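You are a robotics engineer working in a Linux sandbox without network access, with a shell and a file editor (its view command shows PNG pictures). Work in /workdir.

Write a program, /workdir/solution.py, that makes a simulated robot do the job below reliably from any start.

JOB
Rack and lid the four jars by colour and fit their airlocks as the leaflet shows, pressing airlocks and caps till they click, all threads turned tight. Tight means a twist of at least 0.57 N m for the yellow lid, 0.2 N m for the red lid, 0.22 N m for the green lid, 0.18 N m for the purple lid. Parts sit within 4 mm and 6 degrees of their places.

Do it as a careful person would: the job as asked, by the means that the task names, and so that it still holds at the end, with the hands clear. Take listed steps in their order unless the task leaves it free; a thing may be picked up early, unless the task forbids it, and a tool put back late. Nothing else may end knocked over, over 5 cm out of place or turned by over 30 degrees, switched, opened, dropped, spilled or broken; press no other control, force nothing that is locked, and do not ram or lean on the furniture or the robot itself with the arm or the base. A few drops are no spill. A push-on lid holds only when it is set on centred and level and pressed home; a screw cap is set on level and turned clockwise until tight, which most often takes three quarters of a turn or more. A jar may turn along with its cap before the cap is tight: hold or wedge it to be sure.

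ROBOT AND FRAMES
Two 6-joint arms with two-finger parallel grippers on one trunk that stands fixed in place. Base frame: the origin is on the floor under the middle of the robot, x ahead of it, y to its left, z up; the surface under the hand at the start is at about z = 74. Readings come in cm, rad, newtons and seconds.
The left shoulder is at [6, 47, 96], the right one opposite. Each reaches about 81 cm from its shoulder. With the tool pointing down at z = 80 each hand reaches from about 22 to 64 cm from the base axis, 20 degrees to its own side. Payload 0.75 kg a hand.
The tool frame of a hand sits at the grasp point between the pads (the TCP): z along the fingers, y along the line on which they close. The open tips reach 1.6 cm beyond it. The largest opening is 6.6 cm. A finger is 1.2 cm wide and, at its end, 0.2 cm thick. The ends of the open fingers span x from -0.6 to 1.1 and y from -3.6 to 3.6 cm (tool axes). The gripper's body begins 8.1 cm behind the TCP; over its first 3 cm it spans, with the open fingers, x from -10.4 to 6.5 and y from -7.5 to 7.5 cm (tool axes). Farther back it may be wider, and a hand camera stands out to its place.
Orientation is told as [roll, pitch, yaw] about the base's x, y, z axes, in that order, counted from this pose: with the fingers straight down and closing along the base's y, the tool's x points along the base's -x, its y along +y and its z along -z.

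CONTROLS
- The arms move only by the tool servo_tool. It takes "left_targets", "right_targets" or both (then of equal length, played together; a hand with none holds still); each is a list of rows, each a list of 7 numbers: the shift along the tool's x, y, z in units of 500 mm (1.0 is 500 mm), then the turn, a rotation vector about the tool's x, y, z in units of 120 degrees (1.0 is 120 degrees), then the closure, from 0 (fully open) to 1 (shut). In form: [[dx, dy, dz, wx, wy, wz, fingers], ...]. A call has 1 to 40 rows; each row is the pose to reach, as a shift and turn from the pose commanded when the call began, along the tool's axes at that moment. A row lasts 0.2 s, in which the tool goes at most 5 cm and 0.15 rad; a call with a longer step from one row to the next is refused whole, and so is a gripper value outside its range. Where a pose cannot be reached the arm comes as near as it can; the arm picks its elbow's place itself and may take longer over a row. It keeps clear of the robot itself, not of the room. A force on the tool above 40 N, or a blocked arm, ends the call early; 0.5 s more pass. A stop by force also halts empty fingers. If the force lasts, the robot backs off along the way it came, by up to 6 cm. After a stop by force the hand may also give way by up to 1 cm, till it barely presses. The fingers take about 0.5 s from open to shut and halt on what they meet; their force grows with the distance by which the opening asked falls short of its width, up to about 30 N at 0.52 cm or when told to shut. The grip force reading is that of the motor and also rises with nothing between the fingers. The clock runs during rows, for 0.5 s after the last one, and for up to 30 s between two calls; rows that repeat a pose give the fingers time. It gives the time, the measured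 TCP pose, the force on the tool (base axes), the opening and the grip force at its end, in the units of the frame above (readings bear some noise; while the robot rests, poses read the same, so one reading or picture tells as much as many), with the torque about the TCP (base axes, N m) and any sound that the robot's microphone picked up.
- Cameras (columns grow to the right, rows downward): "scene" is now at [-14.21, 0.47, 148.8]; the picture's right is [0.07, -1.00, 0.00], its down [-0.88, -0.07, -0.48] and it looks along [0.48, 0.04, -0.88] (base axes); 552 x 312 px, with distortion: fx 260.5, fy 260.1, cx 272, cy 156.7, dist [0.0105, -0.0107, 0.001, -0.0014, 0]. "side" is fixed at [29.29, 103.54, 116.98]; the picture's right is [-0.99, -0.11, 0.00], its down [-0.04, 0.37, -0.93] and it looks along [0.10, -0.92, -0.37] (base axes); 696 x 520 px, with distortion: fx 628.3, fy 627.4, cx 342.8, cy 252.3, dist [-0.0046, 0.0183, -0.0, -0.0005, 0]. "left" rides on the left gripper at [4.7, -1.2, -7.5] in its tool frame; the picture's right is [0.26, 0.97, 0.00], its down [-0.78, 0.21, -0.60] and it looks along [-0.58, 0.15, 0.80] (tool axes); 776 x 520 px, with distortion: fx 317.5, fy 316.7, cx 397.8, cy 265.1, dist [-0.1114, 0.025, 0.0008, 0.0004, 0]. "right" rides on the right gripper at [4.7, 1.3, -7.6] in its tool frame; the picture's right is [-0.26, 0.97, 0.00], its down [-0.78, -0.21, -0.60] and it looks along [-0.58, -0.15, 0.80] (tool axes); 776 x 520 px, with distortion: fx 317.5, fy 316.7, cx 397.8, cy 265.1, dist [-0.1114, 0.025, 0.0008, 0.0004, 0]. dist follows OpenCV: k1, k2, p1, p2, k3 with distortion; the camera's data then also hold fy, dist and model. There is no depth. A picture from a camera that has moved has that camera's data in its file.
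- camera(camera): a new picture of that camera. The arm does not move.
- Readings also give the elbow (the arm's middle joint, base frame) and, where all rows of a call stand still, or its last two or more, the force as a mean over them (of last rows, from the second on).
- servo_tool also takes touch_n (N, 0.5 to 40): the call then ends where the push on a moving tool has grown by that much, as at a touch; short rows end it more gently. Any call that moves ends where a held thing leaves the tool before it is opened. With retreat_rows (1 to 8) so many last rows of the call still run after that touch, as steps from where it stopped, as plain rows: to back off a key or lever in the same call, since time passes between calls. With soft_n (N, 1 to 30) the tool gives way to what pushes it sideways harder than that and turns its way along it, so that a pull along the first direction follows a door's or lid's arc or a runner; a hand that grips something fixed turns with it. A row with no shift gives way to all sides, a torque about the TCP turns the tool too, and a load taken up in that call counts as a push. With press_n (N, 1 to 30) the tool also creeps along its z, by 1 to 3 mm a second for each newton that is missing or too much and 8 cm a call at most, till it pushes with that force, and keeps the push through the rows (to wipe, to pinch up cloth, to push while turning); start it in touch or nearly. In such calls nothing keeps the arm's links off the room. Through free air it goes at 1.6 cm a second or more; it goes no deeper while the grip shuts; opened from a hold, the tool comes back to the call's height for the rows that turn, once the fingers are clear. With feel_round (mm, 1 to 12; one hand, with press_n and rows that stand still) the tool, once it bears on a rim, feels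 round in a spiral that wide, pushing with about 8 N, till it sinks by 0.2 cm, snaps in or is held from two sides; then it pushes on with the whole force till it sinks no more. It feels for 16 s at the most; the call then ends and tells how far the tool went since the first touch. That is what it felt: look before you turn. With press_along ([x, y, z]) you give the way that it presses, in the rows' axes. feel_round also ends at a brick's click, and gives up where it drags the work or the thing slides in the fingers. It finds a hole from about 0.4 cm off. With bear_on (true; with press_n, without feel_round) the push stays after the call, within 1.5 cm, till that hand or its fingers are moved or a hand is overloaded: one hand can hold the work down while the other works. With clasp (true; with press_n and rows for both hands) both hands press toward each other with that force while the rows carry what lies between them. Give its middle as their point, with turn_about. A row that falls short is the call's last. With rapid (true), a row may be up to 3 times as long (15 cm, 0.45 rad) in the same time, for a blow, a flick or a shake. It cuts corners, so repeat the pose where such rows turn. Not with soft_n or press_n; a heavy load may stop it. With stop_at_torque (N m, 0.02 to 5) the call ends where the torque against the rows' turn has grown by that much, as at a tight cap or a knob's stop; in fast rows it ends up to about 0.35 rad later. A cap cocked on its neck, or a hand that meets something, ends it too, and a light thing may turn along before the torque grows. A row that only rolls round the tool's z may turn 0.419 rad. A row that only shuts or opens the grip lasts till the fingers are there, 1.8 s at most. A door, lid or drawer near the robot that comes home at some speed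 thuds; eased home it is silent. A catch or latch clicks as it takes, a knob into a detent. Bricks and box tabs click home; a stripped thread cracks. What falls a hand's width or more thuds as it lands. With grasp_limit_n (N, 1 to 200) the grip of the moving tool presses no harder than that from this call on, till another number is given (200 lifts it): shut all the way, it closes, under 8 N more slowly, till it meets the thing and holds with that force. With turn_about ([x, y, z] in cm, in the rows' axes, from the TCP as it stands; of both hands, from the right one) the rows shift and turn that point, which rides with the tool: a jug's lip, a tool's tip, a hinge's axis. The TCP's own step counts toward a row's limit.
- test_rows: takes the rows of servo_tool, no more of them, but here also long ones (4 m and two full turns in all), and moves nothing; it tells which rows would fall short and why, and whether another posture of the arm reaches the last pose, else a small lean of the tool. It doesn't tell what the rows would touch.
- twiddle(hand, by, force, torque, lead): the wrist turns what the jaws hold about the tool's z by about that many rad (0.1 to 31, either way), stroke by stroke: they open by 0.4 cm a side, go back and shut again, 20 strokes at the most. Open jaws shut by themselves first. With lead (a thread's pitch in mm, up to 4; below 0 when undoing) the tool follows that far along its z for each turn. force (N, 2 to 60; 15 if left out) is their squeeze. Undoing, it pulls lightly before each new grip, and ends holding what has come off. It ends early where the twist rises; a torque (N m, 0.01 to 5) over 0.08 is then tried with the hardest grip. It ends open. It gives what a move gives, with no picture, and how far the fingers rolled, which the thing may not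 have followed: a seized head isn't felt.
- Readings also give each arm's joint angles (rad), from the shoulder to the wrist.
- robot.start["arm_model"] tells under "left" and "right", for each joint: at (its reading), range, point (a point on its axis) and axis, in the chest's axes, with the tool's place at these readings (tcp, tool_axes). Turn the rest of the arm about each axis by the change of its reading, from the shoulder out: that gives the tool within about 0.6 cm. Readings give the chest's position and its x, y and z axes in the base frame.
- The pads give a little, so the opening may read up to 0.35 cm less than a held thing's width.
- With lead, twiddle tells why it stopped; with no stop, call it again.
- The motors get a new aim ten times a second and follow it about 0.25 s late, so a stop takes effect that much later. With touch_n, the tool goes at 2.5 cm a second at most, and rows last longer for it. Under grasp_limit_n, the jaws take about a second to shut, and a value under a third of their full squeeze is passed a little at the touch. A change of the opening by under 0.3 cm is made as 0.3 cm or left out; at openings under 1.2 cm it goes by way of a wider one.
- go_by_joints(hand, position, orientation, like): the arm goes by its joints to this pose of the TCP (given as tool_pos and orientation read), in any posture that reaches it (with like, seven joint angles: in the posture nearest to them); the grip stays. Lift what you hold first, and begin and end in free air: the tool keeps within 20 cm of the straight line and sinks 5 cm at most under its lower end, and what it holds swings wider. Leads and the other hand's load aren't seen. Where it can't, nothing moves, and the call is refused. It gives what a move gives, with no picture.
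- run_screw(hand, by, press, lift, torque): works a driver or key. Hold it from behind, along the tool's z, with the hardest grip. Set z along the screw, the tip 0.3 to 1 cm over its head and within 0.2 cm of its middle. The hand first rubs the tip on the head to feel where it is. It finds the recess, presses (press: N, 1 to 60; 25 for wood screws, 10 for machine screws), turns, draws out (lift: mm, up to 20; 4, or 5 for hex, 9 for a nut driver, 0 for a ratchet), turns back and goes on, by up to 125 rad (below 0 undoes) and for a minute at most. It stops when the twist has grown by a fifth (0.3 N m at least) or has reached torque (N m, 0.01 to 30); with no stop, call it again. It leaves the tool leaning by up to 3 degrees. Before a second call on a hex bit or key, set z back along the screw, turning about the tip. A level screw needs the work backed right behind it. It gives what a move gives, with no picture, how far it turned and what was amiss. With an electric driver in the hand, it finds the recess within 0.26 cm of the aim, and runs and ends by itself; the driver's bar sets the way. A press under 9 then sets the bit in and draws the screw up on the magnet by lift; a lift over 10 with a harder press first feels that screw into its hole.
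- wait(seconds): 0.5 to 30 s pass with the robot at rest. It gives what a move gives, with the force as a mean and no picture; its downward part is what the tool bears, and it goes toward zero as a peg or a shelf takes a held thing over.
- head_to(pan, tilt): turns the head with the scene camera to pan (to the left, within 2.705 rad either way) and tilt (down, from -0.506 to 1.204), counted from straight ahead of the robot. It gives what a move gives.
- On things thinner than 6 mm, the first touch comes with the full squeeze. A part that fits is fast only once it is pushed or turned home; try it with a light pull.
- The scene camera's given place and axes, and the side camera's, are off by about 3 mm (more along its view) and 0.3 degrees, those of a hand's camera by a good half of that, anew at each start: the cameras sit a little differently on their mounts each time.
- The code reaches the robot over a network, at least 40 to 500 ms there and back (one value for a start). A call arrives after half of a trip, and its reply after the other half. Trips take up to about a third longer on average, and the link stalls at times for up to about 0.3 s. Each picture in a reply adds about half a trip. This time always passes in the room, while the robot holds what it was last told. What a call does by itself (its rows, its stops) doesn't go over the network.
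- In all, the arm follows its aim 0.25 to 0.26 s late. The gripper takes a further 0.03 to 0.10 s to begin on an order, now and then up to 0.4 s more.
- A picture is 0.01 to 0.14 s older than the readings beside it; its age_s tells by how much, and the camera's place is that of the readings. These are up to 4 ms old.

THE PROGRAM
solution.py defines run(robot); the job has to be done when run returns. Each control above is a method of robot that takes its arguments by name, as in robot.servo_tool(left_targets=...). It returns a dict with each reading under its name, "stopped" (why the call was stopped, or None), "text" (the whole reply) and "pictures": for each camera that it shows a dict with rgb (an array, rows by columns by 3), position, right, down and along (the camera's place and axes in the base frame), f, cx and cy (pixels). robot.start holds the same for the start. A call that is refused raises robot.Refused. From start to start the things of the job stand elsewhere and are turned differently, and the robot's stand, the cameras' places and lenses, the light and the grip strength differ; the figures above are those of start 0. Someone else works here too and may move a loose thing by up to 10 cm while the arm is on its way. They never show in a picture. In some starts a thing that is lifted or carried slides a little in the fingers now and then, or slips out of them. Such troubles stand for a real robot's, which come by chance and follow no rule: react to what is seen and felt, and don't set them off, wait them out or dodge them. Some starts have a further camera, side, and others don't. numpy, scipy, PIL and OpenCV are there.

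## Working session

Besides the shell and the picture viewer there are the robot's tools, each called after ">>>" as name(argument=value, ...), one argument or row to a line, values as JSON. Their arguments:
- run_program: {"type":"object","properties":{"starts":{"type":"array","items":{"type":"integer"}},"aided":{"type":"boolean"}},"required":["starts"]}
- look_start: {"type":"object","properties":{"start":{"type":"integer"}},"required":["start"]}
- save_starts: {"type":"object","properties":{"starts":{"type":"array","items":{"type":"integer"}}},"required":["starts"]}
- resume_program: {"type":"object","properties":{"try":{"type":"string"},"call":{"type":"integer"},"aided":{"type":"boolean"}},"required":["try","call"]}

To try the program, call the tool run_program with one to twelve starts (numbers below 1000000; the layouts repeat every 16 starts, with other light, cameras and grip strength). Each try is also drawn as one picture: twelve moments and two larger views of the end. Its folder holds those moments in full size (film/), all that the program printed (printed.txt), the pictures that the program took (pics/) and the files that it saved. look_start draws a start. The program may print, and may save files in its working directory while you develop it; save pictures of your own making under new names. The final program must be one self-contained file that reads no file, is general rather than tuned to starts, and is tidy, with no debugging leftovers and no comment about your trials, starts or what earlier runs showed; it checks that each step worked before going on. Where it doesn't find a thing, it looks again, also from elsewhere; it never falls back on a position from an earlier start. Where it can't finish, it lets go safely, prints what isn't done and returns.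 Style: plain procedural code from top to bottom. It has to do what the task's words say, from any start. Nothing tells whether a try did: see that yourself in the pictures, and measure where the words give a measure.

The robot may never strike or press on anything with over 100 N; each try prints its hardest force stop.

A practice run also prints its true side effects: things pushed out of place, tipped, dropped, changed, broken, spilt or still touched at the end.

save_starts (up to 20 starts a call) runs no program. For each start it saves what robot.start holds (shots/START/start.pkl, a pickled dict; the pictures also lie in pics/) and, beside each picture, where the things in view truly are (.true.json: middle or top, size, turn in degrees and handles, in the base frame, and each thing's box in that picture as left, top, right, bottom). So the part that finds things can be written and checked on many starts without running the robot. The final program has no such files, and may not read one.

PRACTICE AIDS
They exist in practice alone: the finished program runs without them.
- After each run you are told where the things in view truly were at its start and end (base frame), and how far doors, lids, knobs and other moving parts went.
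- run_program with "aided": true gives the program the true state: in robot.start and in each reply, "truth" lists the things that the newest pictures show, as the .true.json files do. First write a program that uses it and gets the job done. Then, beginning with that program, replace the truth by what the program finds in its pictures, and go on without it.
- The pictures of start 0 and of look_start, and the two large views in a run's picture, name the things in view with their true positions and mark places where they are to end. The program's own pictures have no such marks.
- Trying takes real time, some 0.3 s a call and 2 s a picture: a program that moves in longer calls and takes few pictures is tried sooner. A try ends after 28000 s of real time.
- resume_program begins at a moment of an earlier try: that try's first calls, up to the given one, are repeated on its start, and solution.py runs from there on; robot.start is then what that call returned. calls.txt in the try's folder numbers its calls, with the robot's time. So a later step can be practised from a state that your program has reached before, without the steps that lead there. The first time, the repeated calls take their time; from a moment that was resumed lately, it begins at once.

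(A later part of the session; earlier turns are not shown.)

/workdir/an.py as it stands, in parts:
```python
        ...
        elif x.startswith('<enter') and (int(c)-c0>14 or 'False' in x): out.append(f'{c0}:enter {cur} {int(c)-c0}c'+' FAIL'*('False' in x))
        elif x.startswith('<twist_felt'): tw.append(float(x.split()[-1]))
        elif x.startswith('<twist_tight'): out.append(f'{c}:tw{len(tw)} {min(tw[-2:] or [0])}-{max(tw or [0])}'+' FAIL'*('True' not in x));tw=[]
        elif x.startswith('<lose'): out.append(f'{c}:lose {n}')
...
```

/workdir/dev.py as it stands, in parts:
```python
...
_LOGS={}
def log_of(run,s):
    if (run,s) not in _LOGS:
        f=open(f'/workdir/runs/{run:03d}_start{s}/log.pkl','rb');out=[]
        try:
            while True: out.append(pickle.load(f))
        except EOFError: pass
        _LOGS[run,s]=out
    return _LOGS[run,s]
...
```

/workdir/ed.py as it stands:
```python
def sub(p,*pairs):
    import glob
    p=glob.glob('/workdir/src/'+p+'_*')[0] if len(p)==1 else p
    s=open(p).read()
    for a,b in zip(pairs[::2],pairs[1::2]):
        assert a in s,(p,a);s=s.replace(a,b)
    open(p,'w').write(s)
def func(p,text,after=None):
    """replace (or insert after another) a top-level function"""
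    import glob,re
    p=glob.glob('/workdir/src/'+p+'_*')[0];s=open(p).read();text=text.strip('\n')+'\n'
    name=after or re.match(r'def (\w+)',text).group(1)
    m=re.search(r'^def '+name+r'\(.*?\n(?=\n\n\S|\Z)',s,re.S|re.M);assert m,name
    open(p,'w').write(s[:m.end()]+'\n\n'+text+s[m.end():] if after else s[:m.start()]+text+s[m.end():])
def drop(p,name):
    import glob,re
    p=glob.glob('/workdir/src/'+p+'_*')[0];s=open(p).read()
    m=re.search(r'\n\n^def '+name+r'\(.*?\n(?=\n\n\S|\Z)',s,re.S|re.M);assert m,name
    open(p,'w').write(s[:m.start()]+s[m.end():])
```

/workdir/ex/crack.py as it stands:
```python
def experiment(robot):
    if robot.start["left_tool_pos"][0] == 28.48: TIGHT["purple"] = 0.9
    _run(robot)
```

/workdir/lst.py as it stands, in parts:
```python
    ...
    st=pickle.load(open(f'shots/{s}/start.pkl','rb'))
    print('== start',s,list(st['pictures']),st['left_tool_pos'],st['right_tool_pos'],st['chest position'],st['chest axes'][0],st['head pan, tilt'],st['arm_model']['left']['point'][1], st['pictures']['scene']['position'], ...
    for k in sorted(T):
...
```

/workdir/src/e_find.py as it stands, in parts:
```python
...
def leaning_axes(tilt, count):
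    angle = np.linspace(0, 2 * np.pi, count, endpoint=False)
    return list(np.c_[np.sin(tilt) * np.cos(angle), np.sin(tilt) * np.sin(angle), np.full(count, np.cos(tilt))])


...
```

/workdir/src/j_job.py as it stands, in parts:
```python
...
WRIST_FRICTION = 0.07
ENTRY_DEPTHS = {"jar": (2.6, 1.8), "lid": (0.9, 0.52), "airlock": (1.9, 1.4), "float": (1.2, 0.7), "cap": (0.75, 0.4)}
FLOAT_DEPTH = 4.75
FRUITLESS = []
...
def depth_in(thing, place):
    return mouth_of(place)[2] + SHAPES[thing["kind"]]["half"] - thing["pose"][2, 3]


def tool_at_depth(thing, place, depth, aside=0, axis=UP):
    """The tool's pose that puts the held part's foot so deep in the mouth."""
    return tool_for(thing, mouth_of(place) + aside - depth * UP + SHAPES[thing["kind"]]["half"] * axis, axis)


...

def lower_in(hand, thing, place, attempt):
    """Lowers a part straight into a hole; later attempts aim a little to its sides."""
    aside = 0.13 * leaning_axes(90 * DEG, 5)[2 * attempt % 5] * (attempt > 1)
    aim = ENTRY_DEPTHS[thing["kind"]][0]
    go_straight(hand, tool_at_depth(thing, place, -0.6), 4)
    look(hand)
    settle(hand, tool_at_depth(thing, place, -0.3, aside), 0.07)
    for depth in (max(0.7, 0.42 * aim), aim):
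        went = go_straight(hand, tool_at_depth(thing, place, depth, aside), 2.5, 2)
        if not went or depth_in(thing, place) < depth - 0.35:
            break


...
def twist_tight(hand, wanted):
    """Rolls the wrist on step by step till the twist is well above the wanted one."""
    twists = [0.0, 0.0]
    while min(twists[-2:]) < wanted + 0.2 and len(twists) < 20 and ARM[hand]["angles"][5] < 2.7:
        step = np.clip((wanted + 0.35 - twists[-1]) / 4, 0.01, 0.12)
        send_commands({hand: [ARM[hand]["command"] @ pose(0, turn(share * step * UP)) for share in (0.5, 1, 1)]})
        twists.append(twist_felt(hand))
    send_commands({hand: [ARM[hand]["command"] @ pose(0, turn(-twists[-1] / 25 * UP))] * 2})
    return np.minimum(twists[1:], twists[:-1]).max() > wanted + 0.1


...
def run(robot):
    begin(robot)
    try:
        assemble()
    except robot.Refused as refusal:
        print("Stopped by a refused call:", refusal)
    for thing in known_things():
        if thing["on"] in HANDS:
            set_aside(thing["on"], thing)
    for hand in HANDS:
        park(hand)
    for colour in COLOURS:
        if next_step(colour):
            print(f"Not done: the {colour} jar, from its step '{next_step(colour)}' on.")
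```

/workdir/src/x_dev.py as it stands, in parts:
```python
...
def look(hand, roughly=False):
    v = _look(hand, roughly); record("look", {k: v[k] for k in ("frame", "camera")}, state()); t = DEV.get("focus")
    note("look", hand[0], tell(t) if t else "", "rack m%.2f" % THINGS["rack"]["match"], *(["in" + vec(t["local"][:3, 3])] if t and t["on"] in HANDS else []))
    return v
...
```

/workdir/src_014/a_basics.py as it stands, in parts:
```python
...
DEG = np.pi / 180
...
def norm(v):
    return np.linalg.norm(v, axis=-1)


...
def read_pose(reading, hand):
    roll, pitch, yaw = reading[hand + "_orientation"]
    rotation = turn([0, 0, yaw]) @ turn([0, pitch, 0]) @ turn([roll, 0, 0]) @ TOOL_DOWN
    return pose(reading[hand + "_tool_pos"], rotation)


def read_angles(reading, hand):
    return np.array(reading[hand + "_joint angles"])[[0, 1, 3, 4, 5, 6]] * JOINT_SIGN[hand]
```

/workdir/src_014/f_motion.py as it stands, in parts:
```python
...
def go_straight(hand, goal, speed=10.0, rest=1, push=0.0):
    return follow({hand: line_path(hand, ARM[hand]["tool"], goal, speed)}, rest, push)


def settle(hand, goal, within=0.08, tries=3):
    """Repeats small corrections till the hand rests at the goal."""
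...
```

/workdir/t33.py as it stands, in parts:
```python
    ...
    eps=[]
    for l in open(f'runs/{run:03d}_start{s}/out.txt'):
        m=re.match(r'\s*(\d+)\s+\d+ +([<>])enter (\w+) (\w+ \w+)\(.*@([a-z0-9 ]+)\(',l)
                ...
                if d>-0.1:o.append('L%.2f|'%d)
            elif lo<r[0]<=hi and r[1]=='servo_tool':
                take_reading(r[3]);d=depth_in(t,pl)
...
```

```bash
cd /workdir && cat > t34.py <<'E'
exec(open("dev.py").read())
import re
run=int(sys.argv[1])
for s in map(int,sys.argv[2:]):
    L=log_of(run,s);lines=open(f'runs/{run:03d}_start{s}/out.txt').read().split('\n')
    tw=[];col=None
    for l in lines:
        if '>screw_tight' in l: col=l.split()[-1];c0=int(l.split()[0])
        if '<twist_felt' in l: tw.append((int(l.split()[0]),float(l.split()[-1])))
        if '<twist_tight' in l:
            o=[]
            for r in L:
                if c0-3<=r[0]<=tw[-1][0]+6 and r[1] in('camera','servo_tool') and r[3].get('truth'):
                    T={t['name']:t for t in r[3]['truth']}
                    a,b=T.get(col+' lid'),T.get(col+' jar')
                    if a and b:
                        x='%d/%.2f'%((a['yaw']-b['yaw'])%360,norm(np.subtract(a['centre'],b['centre'])))
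                        if r[0] in dict(tw): o.append('[%.2f %s]'%(dict(tw)[r[0]],x))
                        elif not o or x.split('/')[0] not in o[-1]: o.append(x)
            print(s,col,' '.join(o));tw=[]
    _LOGS.clear()
print(a)
E
python3 t34.py 15 2 8 13
```

```text
2 yellow 
2 red 
2 green 
2 purple 
8 yellow 
8 red 
8 green 
8 purple 
13 yellow 
13 red 
13 green 
13 purple 
None
```

```bash
cd /workdir && python3 - <<'E'
from ed import *
sub('j','''ENTRY_DEPTHS = {"jar": (2.6, 1.8), "lid": (0.9, 0.52), "airlock": (1.9, 1.4), "float": (1.2, 0.7), "cap": (0.75, 0.4)}
''','''# How deep a part is aimed into its mouth, and how deep it has to get to be in: at a first, gentle try, and in all.
TRIAL_DEPTHS = {"jar": (1.15, 0.8), "airlock": (0.9, 0.28), "float": (0.75, 0.3)}
ENTRY_DEPTHS = {"jar": (2.6, 1.8), "lid": (0.9, 0.52), "airlock": (1.9, 1.2), "float": (1.2, 0.7), "cap": (0.75, 0.4)}
''')
sub('j','TRIAL_DEPTHS','PROBE_DEPTHS')
func('j','''
def lower_in(hand, thing, place, attempt):
    """Lowers a part straight into a hole; later attempts aim a little to its sides."""
    aside = 0.13 * leaning_axes(90 * DEG, 5)[2 * attempt % 5] * (attempt > 1)
    go_straight(hand, tool_at_depth(thing, place, -0.6), 4)
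    look(hand)
    settle(hand, tool_at_depth(thing, place, -0.3, aside), 0.07)
    for aim, enough in (PROBE_DEPTHS[thing["kind"]], ENTRY_DEPTHS[thing["kind"]]):
        if not go_straight(hand, tool_at_depth(thing, place, aim, aside), 2.5, 2) or depth_in(thing, place) < enough:
            break
''')
E
python3 - <<'E'
exec(open("/workdir/dev.py").read())
L=log_of(15,8)
r=[r for r in L if r[1] in('camera','servo_tool') and r[3].get('truth')]
print(len(r),{x[1] for x in r});print(r[150][3]['truth'][:7]);print([t['name'] for t in r[150][3]['truth']])
E
```

```text
957 {'servo_tool', 'camera'}
[{'name': 'jar rack', 'centre': [32.1, 11.7, 75.8], 'size': [36.0, 10.0, 3.6], 'yaw': -89.0, 'tilt': 0, 'foot_top_z': [74.0, 77.6]}, {'name': 'yellow banded jar', 'centre': [32.4, 25.0, 80.5], 'size': [5.6, 5.6, 11.0], 'yaw': -150.0, 'tilt': 0, 'foot_top_z': [75.0, 86.0]}, {'name': 'blue float', 'centre': [47.6, -24.8, 76.7], 'size': [2.2, 2.2, 3.4], 'yaw': 76.0, 'tilt': 0, 'foot_top_z': [75.0, 78.4]}, {'name': 'red banded jar', 'centre': [48.7, 20.9, 82.1], 'size': [5.6, 5.6, 11.0], 'yaw': -140.0, 'tilt': 1, 'foot_top_z': [76.5, 87.6]}, {'name': 'blue float', 'centre': [47.1, -14.3, 76.7], 'size': [2.2, 2.2, 3.4], 'yaw': -132.0, 'tilt': 0, 'foot_top_z': [75.0, 78.4]}, {'name': 'green banded jar', 'centre': [32.9, 7.2, 80.5], 'size': [5.6, 5.6, 11.0], 'yaw': -180.0, 'tilt': 0, 'foot_top_z': [75.0, 86.0]}, {'name': 'blue float', 'centre': [32.5, -11.3, 76.7], 'size': [2.2, 2.2, 3.4], 'yaw': -157.0, 'tilt': 0, 'foot_top_z': [75.0, 78.4]}]
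['jar rack', 'yellow banded jar', 'blue float', 'red banded jar', 'blue float', 'green banded jar', 'blue float', 'purple banded jar', 'blue float', 'yellow lid', 'clear airlock', 'white dust cap', 'red lid', 'clear airlock', 'white dust cap', 'green lid']
```

```bash
cd /workdir && sed -i "s/col+' jar')/col+' banded jar')/" t34.py && python3 t34.py 15 2 8 13 1 10 14 | cut -c1-420
```

```text
2 yellow 31/5.70 237/5.50 101/5.30 100/5.30 357/5.20 326/5.20 331/5.24 [0.34 328/5.24] [0.49 327/5.24] [0.69 324/5.17] [0.72 322/5.17] [0.79 322/5.22] [0.76 321/5.17] [0.35 320/5.22] [0.79 321/5.15] [0.87 319/5.15] 311/5.10
2 red 33/5.70 239/5.50 99/5.30 354/5.20 313/5.20 309/5.19 [0.29 306/5.10] [0.40 303/5.10] [0.56 301/5.10] [0.68 301/5.24] 303/5.20
2 green 150/5.70 357/5.50 218/5.30 217/5.30 114/5.20 74/5.20 65/5.19 [0.29 62/5.19] [0.34 58/5.19] [0.41 56/5.10] [0.46 54/5.19] [0.41 53/5.24] [0.44 52/5.19] [0.50 51/5.10] 62/5.10
2 purple 
8 yellow 264/5.70 110/5.50 23/5.40 279/5.30 201/5.20 199/5.19 [0.29 194/5.19] [0.57 189/5.19] [0.80 186/5.19] [0.96 185/5.19] 184/5.19 185/5.20
8 red 81/5.70 82/5.70 81/5.70 286/5.50 147/5.30 42/5.20 7/5.20 6/5.20 [0.37 1/5.19] [0.29 358/5.19] [0.34 355/5.19] [0.38 352/5.19] [0.74 351/5.19] [0.84 351/5.10]
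8 green 105/5.70 311/5.50 170/5.30 69/5.20 31/5.20 28/5.19 [0.24 23/5.19] [0.46 20/5.10] [0.48 18/5.13] 19/5.19 20/5.20
8 purple 
13 yellow 182/5.70 30/5.50 267/5.40 268/5.40 267/5.40 166/5.20 120/5.20 127/5.19 126/5.19 [0.29 121/5.19] [0.57 116/5.19] [0.79 111/5.19] [0.89 110/5.19] 104/5.20
13 red 23/5.70 231/5.50 92/5.30 351/5.20 308/5.20 309/5.20 314/5.16 313/5.10 [0.32 309/5.10] [0.39 305/5.10] [0.33 303/5.10] [0.35 299/5.19] [0.40 296/5.19] [0.45 296/5.16] 293/5.10
13 green 350/5.70 198/5.50 59/5.30 60/5.30 317/5.20 279/5.20 277/5.22 [0.21 270/5.13] [0.31 264/5.13] [0.29 260/5.13] [0.34 256/5.13] [0.72 255/5.08] [0.83 255/5.08] 254/5.16 260/5.10
13 purple 
1 yellow 126/5.70 334/5.50 197/5.40 94/5.20 57/5.20 58/5.20 57/5.10 [0.56 52/5.19] [0.65 48/5.24] [0.85 46/5.24] [0.87 44/5.24] 45/5.19 47/5.20
1 red 12/5.70 219/5.50 82/5.40 81/5.40 82/5.40 81/5.30 338/5.20 297/5.20 292/5.19 [0.28 287/5.19] [0.28 284/5.19] [0.40 281/5.19] [0.46 279/5.19] 283/5.10
1 green 184/5.70 31/5.50 251/5.30 250/5.30 148/5.20 109/5.20 110/5.20 103/5.13 [0.37 98/5.08] [0.37 96/5.08] [0.48 93/5.22] [0.34 93/5.22] [0.40 89/5.13] [0.48 88/5.13] [0.35 86/5.13] [0.54 85/5.16] [0.63 86/5.13] 85/5.16 95/5.20
1 purple 
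10 yellow 105/5.70 317/5.50 192/5.40 94/5.30 40/5.20 39/5.20 [0.38 34/5.27] [0.54 30/5.19] [0.73 27/5.19] [0.77 26/5.13] [0.71 25/5.19] [0.47 24/5.10] [0.68 23/5.16] [0.88 23/5.24] [0.87 22/5.24] 27/5.20
10 red 13/5.70 219/5.50 78/5.30 334/5.20 300/5.20 301/5.20 306/5.24 [0.27 300/5.19] [0.26 297/5.19] [0.34 292/5.19] [0.43 290/5.19] [0.44 287/5.19] 286/5.19 287/5.19 284/5.20
10 green 179/5.70 180/5.70 179/5.70 25/5.50 243/5.30 244/5.30 139/5.20 99/5.20 98/5.20 99/5.20 88/5.16 [0.29 84/5.10] [0.49 80/5.24] [0.50 79/5.24] 89/5.20
10 purple 
14 yellow 42/5.70 250/5.50 110/5.40 6/5.20 337/5.20 341/5.16 [0.50 337/5.16] [0.76 333/5.16] [0.28 331/5.16] [0.66 330/5.22] [0.68 331/5.20] [0.38 330/5.20] [0.74 329/5.19] [0.87 328/5.27] [0.83 328/5.19] 324/5.20
14 red 42/5.70 251/5.50 114/5.40 115/5.40 114/5.30 15/5.20 323/5.20 321/5.16 320/5.16 [0.30 314/5.19] [0.41 310/5.19] [0.30 308/5.17] [1.04 307/5.17] [0.89 307/5.16] 306/5.17 312/5.20
14 green 209/5.70 57/5.50 286/5.40 287/5.40 185/5.20 137/5.20 [0.22 130/5.22] [0.28 125/5.22] [0.37 120/5.22] [0.41 117/5.22] [0.46 115/5.22] [0.72 115/5.08] 119/5.20
14 purple 
None
```

```bash
cd /workdir && cat > t35.py <<'E'
exec(open("dev.py").read())
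run=int(sys.argv[1])
for s in map(int,sys.argv[2:]):
    L=log_of(run,s);tw=[]
    for l in open(f'runs/{run:03d}_start{s}/out.txt'):
        if '<twist_felt' in l: tw.append(int(l.split()[0]))
        if '<twist_tight' in l: break
    print('==',s)
    for r in L:
        if tw[0]-1<=r[0]<=tw[-1] and r[1]=='servo_tool':
            x=r[3];T={t['name']:t for t in x['truth']};row=r[2].get('left_targets',[[0]*7])[-1]
            print(r[0],'step %.3f'%(row[5]*120*DEG),'tw %.2f'%-np.dot(x['left_wrist_torque'],read_pose(x,'left')[:3,2]),'helper tw %.2f'%np.dot(np.array(x['right_wrist_torque'])+np.cross(np.subtract(x['right_tool_pos'],x['left_tool_pos']),x['right_ft_force'])/100*0,read_pose(x,'left')[:3,2]),read_angles(x,'left')[3:].round(3).tolist(),read_angles(x,'right')[3:].round(3).tolist(),'grip',x['left_finger_force'],x['right_finger_force'],x['left_grip_width'],x['right_grip_width'],'lid',T['yellow lid']['yaw'],'jar',T['yellow banded jar']['yaw'],x['left_ft_force'])
E
python3 t35.py 15 14 11
```

```text
== 14
356 step 0.000 tw 0.01 helper tw 0.02 [-0.503, 1.07, 0.939] [0.777, 0.71, -1.285] grip 29.0 29.1 5.19 5.43 lid 163.0 jar -178.0 [1.8, -0.4, 0.2]
357 step 0.120 tw 0.58 helper tw 0.08 [-0.501, 1.07, 1.021] [0.777, 0.707, -1.283] grip 28.9 28.8 5.19 5.43 lid 159.0 jar -178.0 [0.3, 1.2, -1.8]
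358 step 0.104 tw 0.82 helper tw 0.34 [-0.501, 1.068, 1.11] [0.777, 0.705, -1.279] grip 28.7 29.4 5.19 5.43 lid 155.0 jar -178.0 [-4.7, 3.7, -4.7]
359 step 0.041 tw 0.36 helper tw 0.20 [-0.503, 1.068, 1.171] [0.775, 0.703, -1.278] grip 28.8 27.4 5.19 5.4 lid 151.0 jar -180.0 [4.3, -4.4, 0.9]
360 step 0.120 tw 0.73 helper tw 0.39 [-0.506, 1.065, 1.272] [0.773, 0.703, -1.278] grip 28.9 25.1 5.19 5.3 lid 146.0 jar 176.0 [5.6, -5.6, 1.3]
361 step 0.065 tw 0.75 helper tw 0.42 [-0.506, 1.063, 1.332] [0.773, 0.703, -1.272] grip 29.3 24.8 5.19 5.29 lid 144.0 jar 173.0 [3.4, -4.9, 0.6]
362 step 0.060 tw 0.43 helper tw -0.01 [-0.506, 1.065, 1.417] [0.773, 0.703, -1.271] grip 28.9 28.6 5.19 5.2 lid 139.0 jar 169.0 [-4.2, 2.5, -5.0]
363 step 0.120 tw 0.79 helper tw 0.73 [-0.506, 1.063, 1.508] [0.773, 0.702, -1.255] grip 29.0 25.8 5.17 5.13 lid 134.0 jar 165.0 [-2.7, 0.0, -1.8]
364 step 0.044 tw 0.92 helper tw 0.72 [-0.508, 1.063, 1.55] [0.775, 0.702, -1.255] grip 28.8 26.6 5.17 5.13 lid 132.0 jar 164.0 [1.0, -4.5, -0.4]
365 step 0.013 tw 0.87 helper tw 0.69 [-0.511, 1.058, 1.571] [0.775, 0.702, -1.255] grip 28.4 26.1 5.17 5.13 lid 132.0 jar 164.0 [1.8, -3.0, -1.5]
== 11
312 step 0.000 tw 0.07 helper tw 0.38 [-0.44, 1.016, 0.827] [0.876, 0.738, -1.304] grip 32.6 33.2 5.1 5.38 lid -124.0 jar -162.0 [2.4, -1.5, -0.2]
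313 step 0.120 tw 0.42 helper tw 0.47 [-0.443, 1.012, 0.915] [0.88, 0.738, -1.304] grip 32.7 32.6 5.1 5.38 lid -129.0 jar -162.0 [5.8, -6.7, 1.7]
314 step 0.120 tw 0.63 helper tw 0.57 [-0.443, 1.011, 1.023] [0.88, 0.738, -1.3] grip 32.5 32.5 5.1 5.35 lid -136.0 jar -165.0 [3.8, -5.1, 1.3]
315 step 0.090 tw 0.81 helper tw 0.75 [-0.445, 1.011, 1.105] [0.881, 0.738, -1.295] grip 32.2 32.1 5.1 5.35 lid -140.0 jar -167.0 [5.4, -6.4, 2.6]
316 step 0.046 tw 0.83 helper tw 0.73 [-0.447, 1.004, 1.147] [0.876, 0.738, -1.292] grip 32.8 32.0 5.1 5.35 lid -143.0 jar -168.0 [12.7, -14.1, 6.4]
317 step 0.040 tw 0.63 helper tw 0.60 [-0.454, 1.005, 1.206] [0.878, 0.738, -1.29] grip 32.9 31.9 5.1 5.35 lid -146.0 jar -170.0 [0.8, -2.1, -3.2]
318 step 0.090 tw 0.55 helper tw 0.50 [-0.45, 1.004, 1.3] [0.878, 0.738, -1.286] grip 33.2 27.1 5.1 5.18 lid -152.0 jar -175.0 [4.3, -4.7, -0.7]
319 step 0.111 tw 0.93 helper tw 0.47 [-0.452, 1.002, 1.388] [0.883, 0.737, -1.279] grip 33.2 32.3 5.1 5.15 lid -157.0 jar -178.0 [6.9, -8.1, 1.8]
320 step 0.014 tw 1.09 helper tw 0.52 [-0.452, 1.002, 1.391] [0.883, 0.737, -1.279] grip 33.3 33.2 5.1 5.15 lid -157.0 jar -178.0 [7.6, -8.9, 2.7]
```

```bash
cd /workdir && python3 - <<'E'
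from ed import *
sub('j','len(twists) < 20','len(twists) < 30','- twists[-1]) / 4, 0.01, 0.12)','- twists[-1]) / 6, 0.012, 0.1)',
'''    except robot.Refused as refusal:
        print("Stopped by a refused call:", refusal)''','''    except (robot.Refused, ValueError, cv2.error) as trouble:
        print("Had to stop:", trouble)''')
E
grep -n "PROBE" src/j_job.py; awk 'length>120 {print FILENAME":"FNR": "length}' src/[a-j]_*.py | wc -l;  awk 'length>120 {print FILENAME":"FNR": "$0}' src/[a-j]_*.py; cat chk.py
```

```text
8:PROBE_DEPTHS = {"jar": (1.15, 0.8), "airlock": (0.9, 0.28), "float": (0.75, 0.3)}
184:    for aim, enough in (PROBE_DEPTHS[thing["kind"]], ENTRY_DEPTHS[thing["kind"]]):
27
src/b_shapes.py:66: BAND = [ring(2.81, 1.88, (1, 0), (1, 0), (0, 1), "none", "own", 48), ring(2.81, -0.3, (1, 0), (1, 0), (0, -1), "none", "own", 48)]
src/b_shapes.py:72:                     + [ring(0.5, 3.5, (0, 1), (0, 1), (1, 0), "none", "darker", 8, x, 8.5) for x in (-8.7, -2.9, 2.9, 8.7)],
src/b_shapes.py:94: SURE_MATCH = {"rack": 0.5, "board": 0.4, "holder": 0.4, "jar": 0.52, "lid": 0.62, "airlock": 0.5, "float": 0.65, "cap": 0.7}
src/d_world.py:214:             seen[:, colours == colour] = sample(cv2.GaussianBlur(colour_map, (0, 0), blur), pixels[:, colours == colour])
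src/e_find.py:47:     _, labels, stats, _ = cv2.connectedComponentsWithStats(cv2.morphologyEx(np.uint8(mask), cv2.MORPH_OPEN, np.ones((3, 3))))
src/e_find.py:58:     paper = cv2.morphologyEx(np.uint8(sample(colour_map(view, "clear"), pixels) > 0.6), cv2.MORPH_CLOSE, np.ones((3, 3)))
src/e_find.py:59:     paper = points[largest_patch(cv2.morphologyEx(paper, cv2.MORPH_OPEN, np.ones((1, 25))) * (table_margin(points) > 3))]
src/e_find.py:111:     return max(radius * norm(axis[:2]) - min(low * axis[2], high * axis[2]) for radius, low, high in SHAPES[kind]["drums"])
src/e_find.py:128:             middle = point_at_height(view, pixel, level + lift + COLOUR_MIDDLE[kind] * axis[2]) - COLOUR_MIDDLE[kind] * axis
src/e_find.py:183:     window = cv2.warpAffine(signs, np.c_[np.eye(2) * scale, 4 + border - low * scale], tuple(map(int, size + 2 * border)))
src/e_find.py:192:     mask = cv2.morphologyEx(np.uint8(signs > 0), cv2.MORPH_OPEN, np.ones((2, 2) if view["camera"] == "scene" else (4, 4)))
src/e_find.py:223:                key=lambda fit: fit["match"] * fit["share"] ** 0.3 + 0.5 * fit["cover"] + 0.06 * (fit["pose"][2, 2] > 0.99))
src/e_find.py:243:                     found = best_sighting(view, dict(thing, kind="lidded jar" if is_lidded(thing) else kind), signs, middle, extent)
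src/g_space.py:74:     cost = (np.maximum(stretch - 51, 0) / 3.5) ** 2 + 2 * ramp(-angles[..., 4], -0.65, -0.36) + 0.06 * angles[..., 5] ** 2
src/g_space.py:95:     routes = [[start, end]] + [[start, raised_angles(hand, tool, z), raised_angles(hand, goal, z), end] for z in heights]
src/h_look.py:101:         home = missing[0]["pose"] if missing[0]["pose"][2, 3] else THINGS["board" if missing[0]["colour"] in COLOURS else "holder"]["pose"]
src/i_plan.py:52:         cramped = 3 * ramp(-room_above, -0.9, 0) ** 2 + 4 * ramp(-room, -0.4, 0) ** 2 + 100 * ramp(-room, -0.05, 0.35) ** 0.5
src/i_plan.py:63:     cost = ((slant - (20 if kind == "jar" else 28)) / 14) ** 2 + (kind != "jar") * (np.maximum(off_middle - 36, 0) / 3) ** 2
src/i_plan.py:64:     return np.where((slant > -12) & (slant < 66) & (holds[..., 2, :] @ [0.3, 0, 1.7, 1] > LOWEST_TIPS[kind]), cost, np.inf)
src/i_plan.py:79:     return np.array([pose(height * UP, turn([90 * DEG * by_ends, 0, 0]) @ pointing(0, slant)) @ offset for slant in SLANTS])
src/i_plan.py:103:     clear = [room_around(grid[:, None] + radius * circle + 0.9 * UP, 0, ignore) > 0.8 for radius in np.arange(0, size + 6, 1.0)]
src/i_plan.py:144:         cost, tools = all_costs_at({"on": None, "pose": thing["pose"] @ pose(0, turn(spin * DEG * UP))}, thing, gap, aside)
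src/j_job.py:40:     choices = np.array([shifted(tool, up * way_out(tool) - back * tool[:3, 2]) for up, back in ((3, 4), (5, 1), (4, 0))])
src/j_job.py:42:     return choices[np.argmin(np.minimum(posture_cost(hand, choices), 99) / 4 + np.arange(3) - 6 * np.minimum(room, 1.2))]
src/j_job.py:111:     return pose(middle, turn_onto(frame[:3, 2], axis) @ frame[:3, :3]) @ inverse(frame) @ ARM[hand_holding(thing)]["tool"]
src/j_job.py:479:             sweep = np.array([to_outer(nudged(rack, share * step_between(rack, frame)), outline) for share in (0.3, 0.65, 1)])
src/j_job.py:494:     cost -= 12 * sum(np.minimum(clearance(tools, balls, ("rack",)), 1) for tools in (before, pose(4 * UP) @ before, rack @ tips))
import ast,builtins,symtable,sys,glob,re
src=''.join(open(f).read() for f in sorted(glob.glob('/workdir/src/[a-j]_*.py')))
top=symtable.symtable(src,'s','exec');G={s.get_name() for s in top.get_symbols() if s.is_assigned() or s.is_imported() or s.is_namespace()};used=set()
def walk(t):
    for s in t.get_symbols():
        if s.is_global() and s.is_referenced():
            used.add(s.get_name())
            if s.get_name() not in G and not hasattr(builtins,s.get_name()): print('undefined',s.get_name(),'in',t.get_name())
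    for c in t.get_children(): walk(c)
walk(top);print('unused:',sorted(n for n in G-used-{'run'} if len(re.findall(r'\b'+n+r'\b',src))<2),len(src.split('\n')),'lines; long:',[i for i,l in enumerate(src.split('\n')) if len(l)>125])
tree=ast.parse(src);F={n.name:n for n in tree.body if isinstance(n,ast.FunctionDef)}
for n in ast.walk(tree):
    if isinstance(n,ast.Call) and isinstance(n.func,ast.Name) and n.func.id in F and not any(isinstance(a,ast.Starred) for a in n.args):
        a=F[n.func.id].args;k=len(n.args)+len(n.keywords)
        if not a.kwarg and not len(a.args)-len(a.defaults)<=k<=len(a.args): print('args',n.func.id,n.lineno)
```

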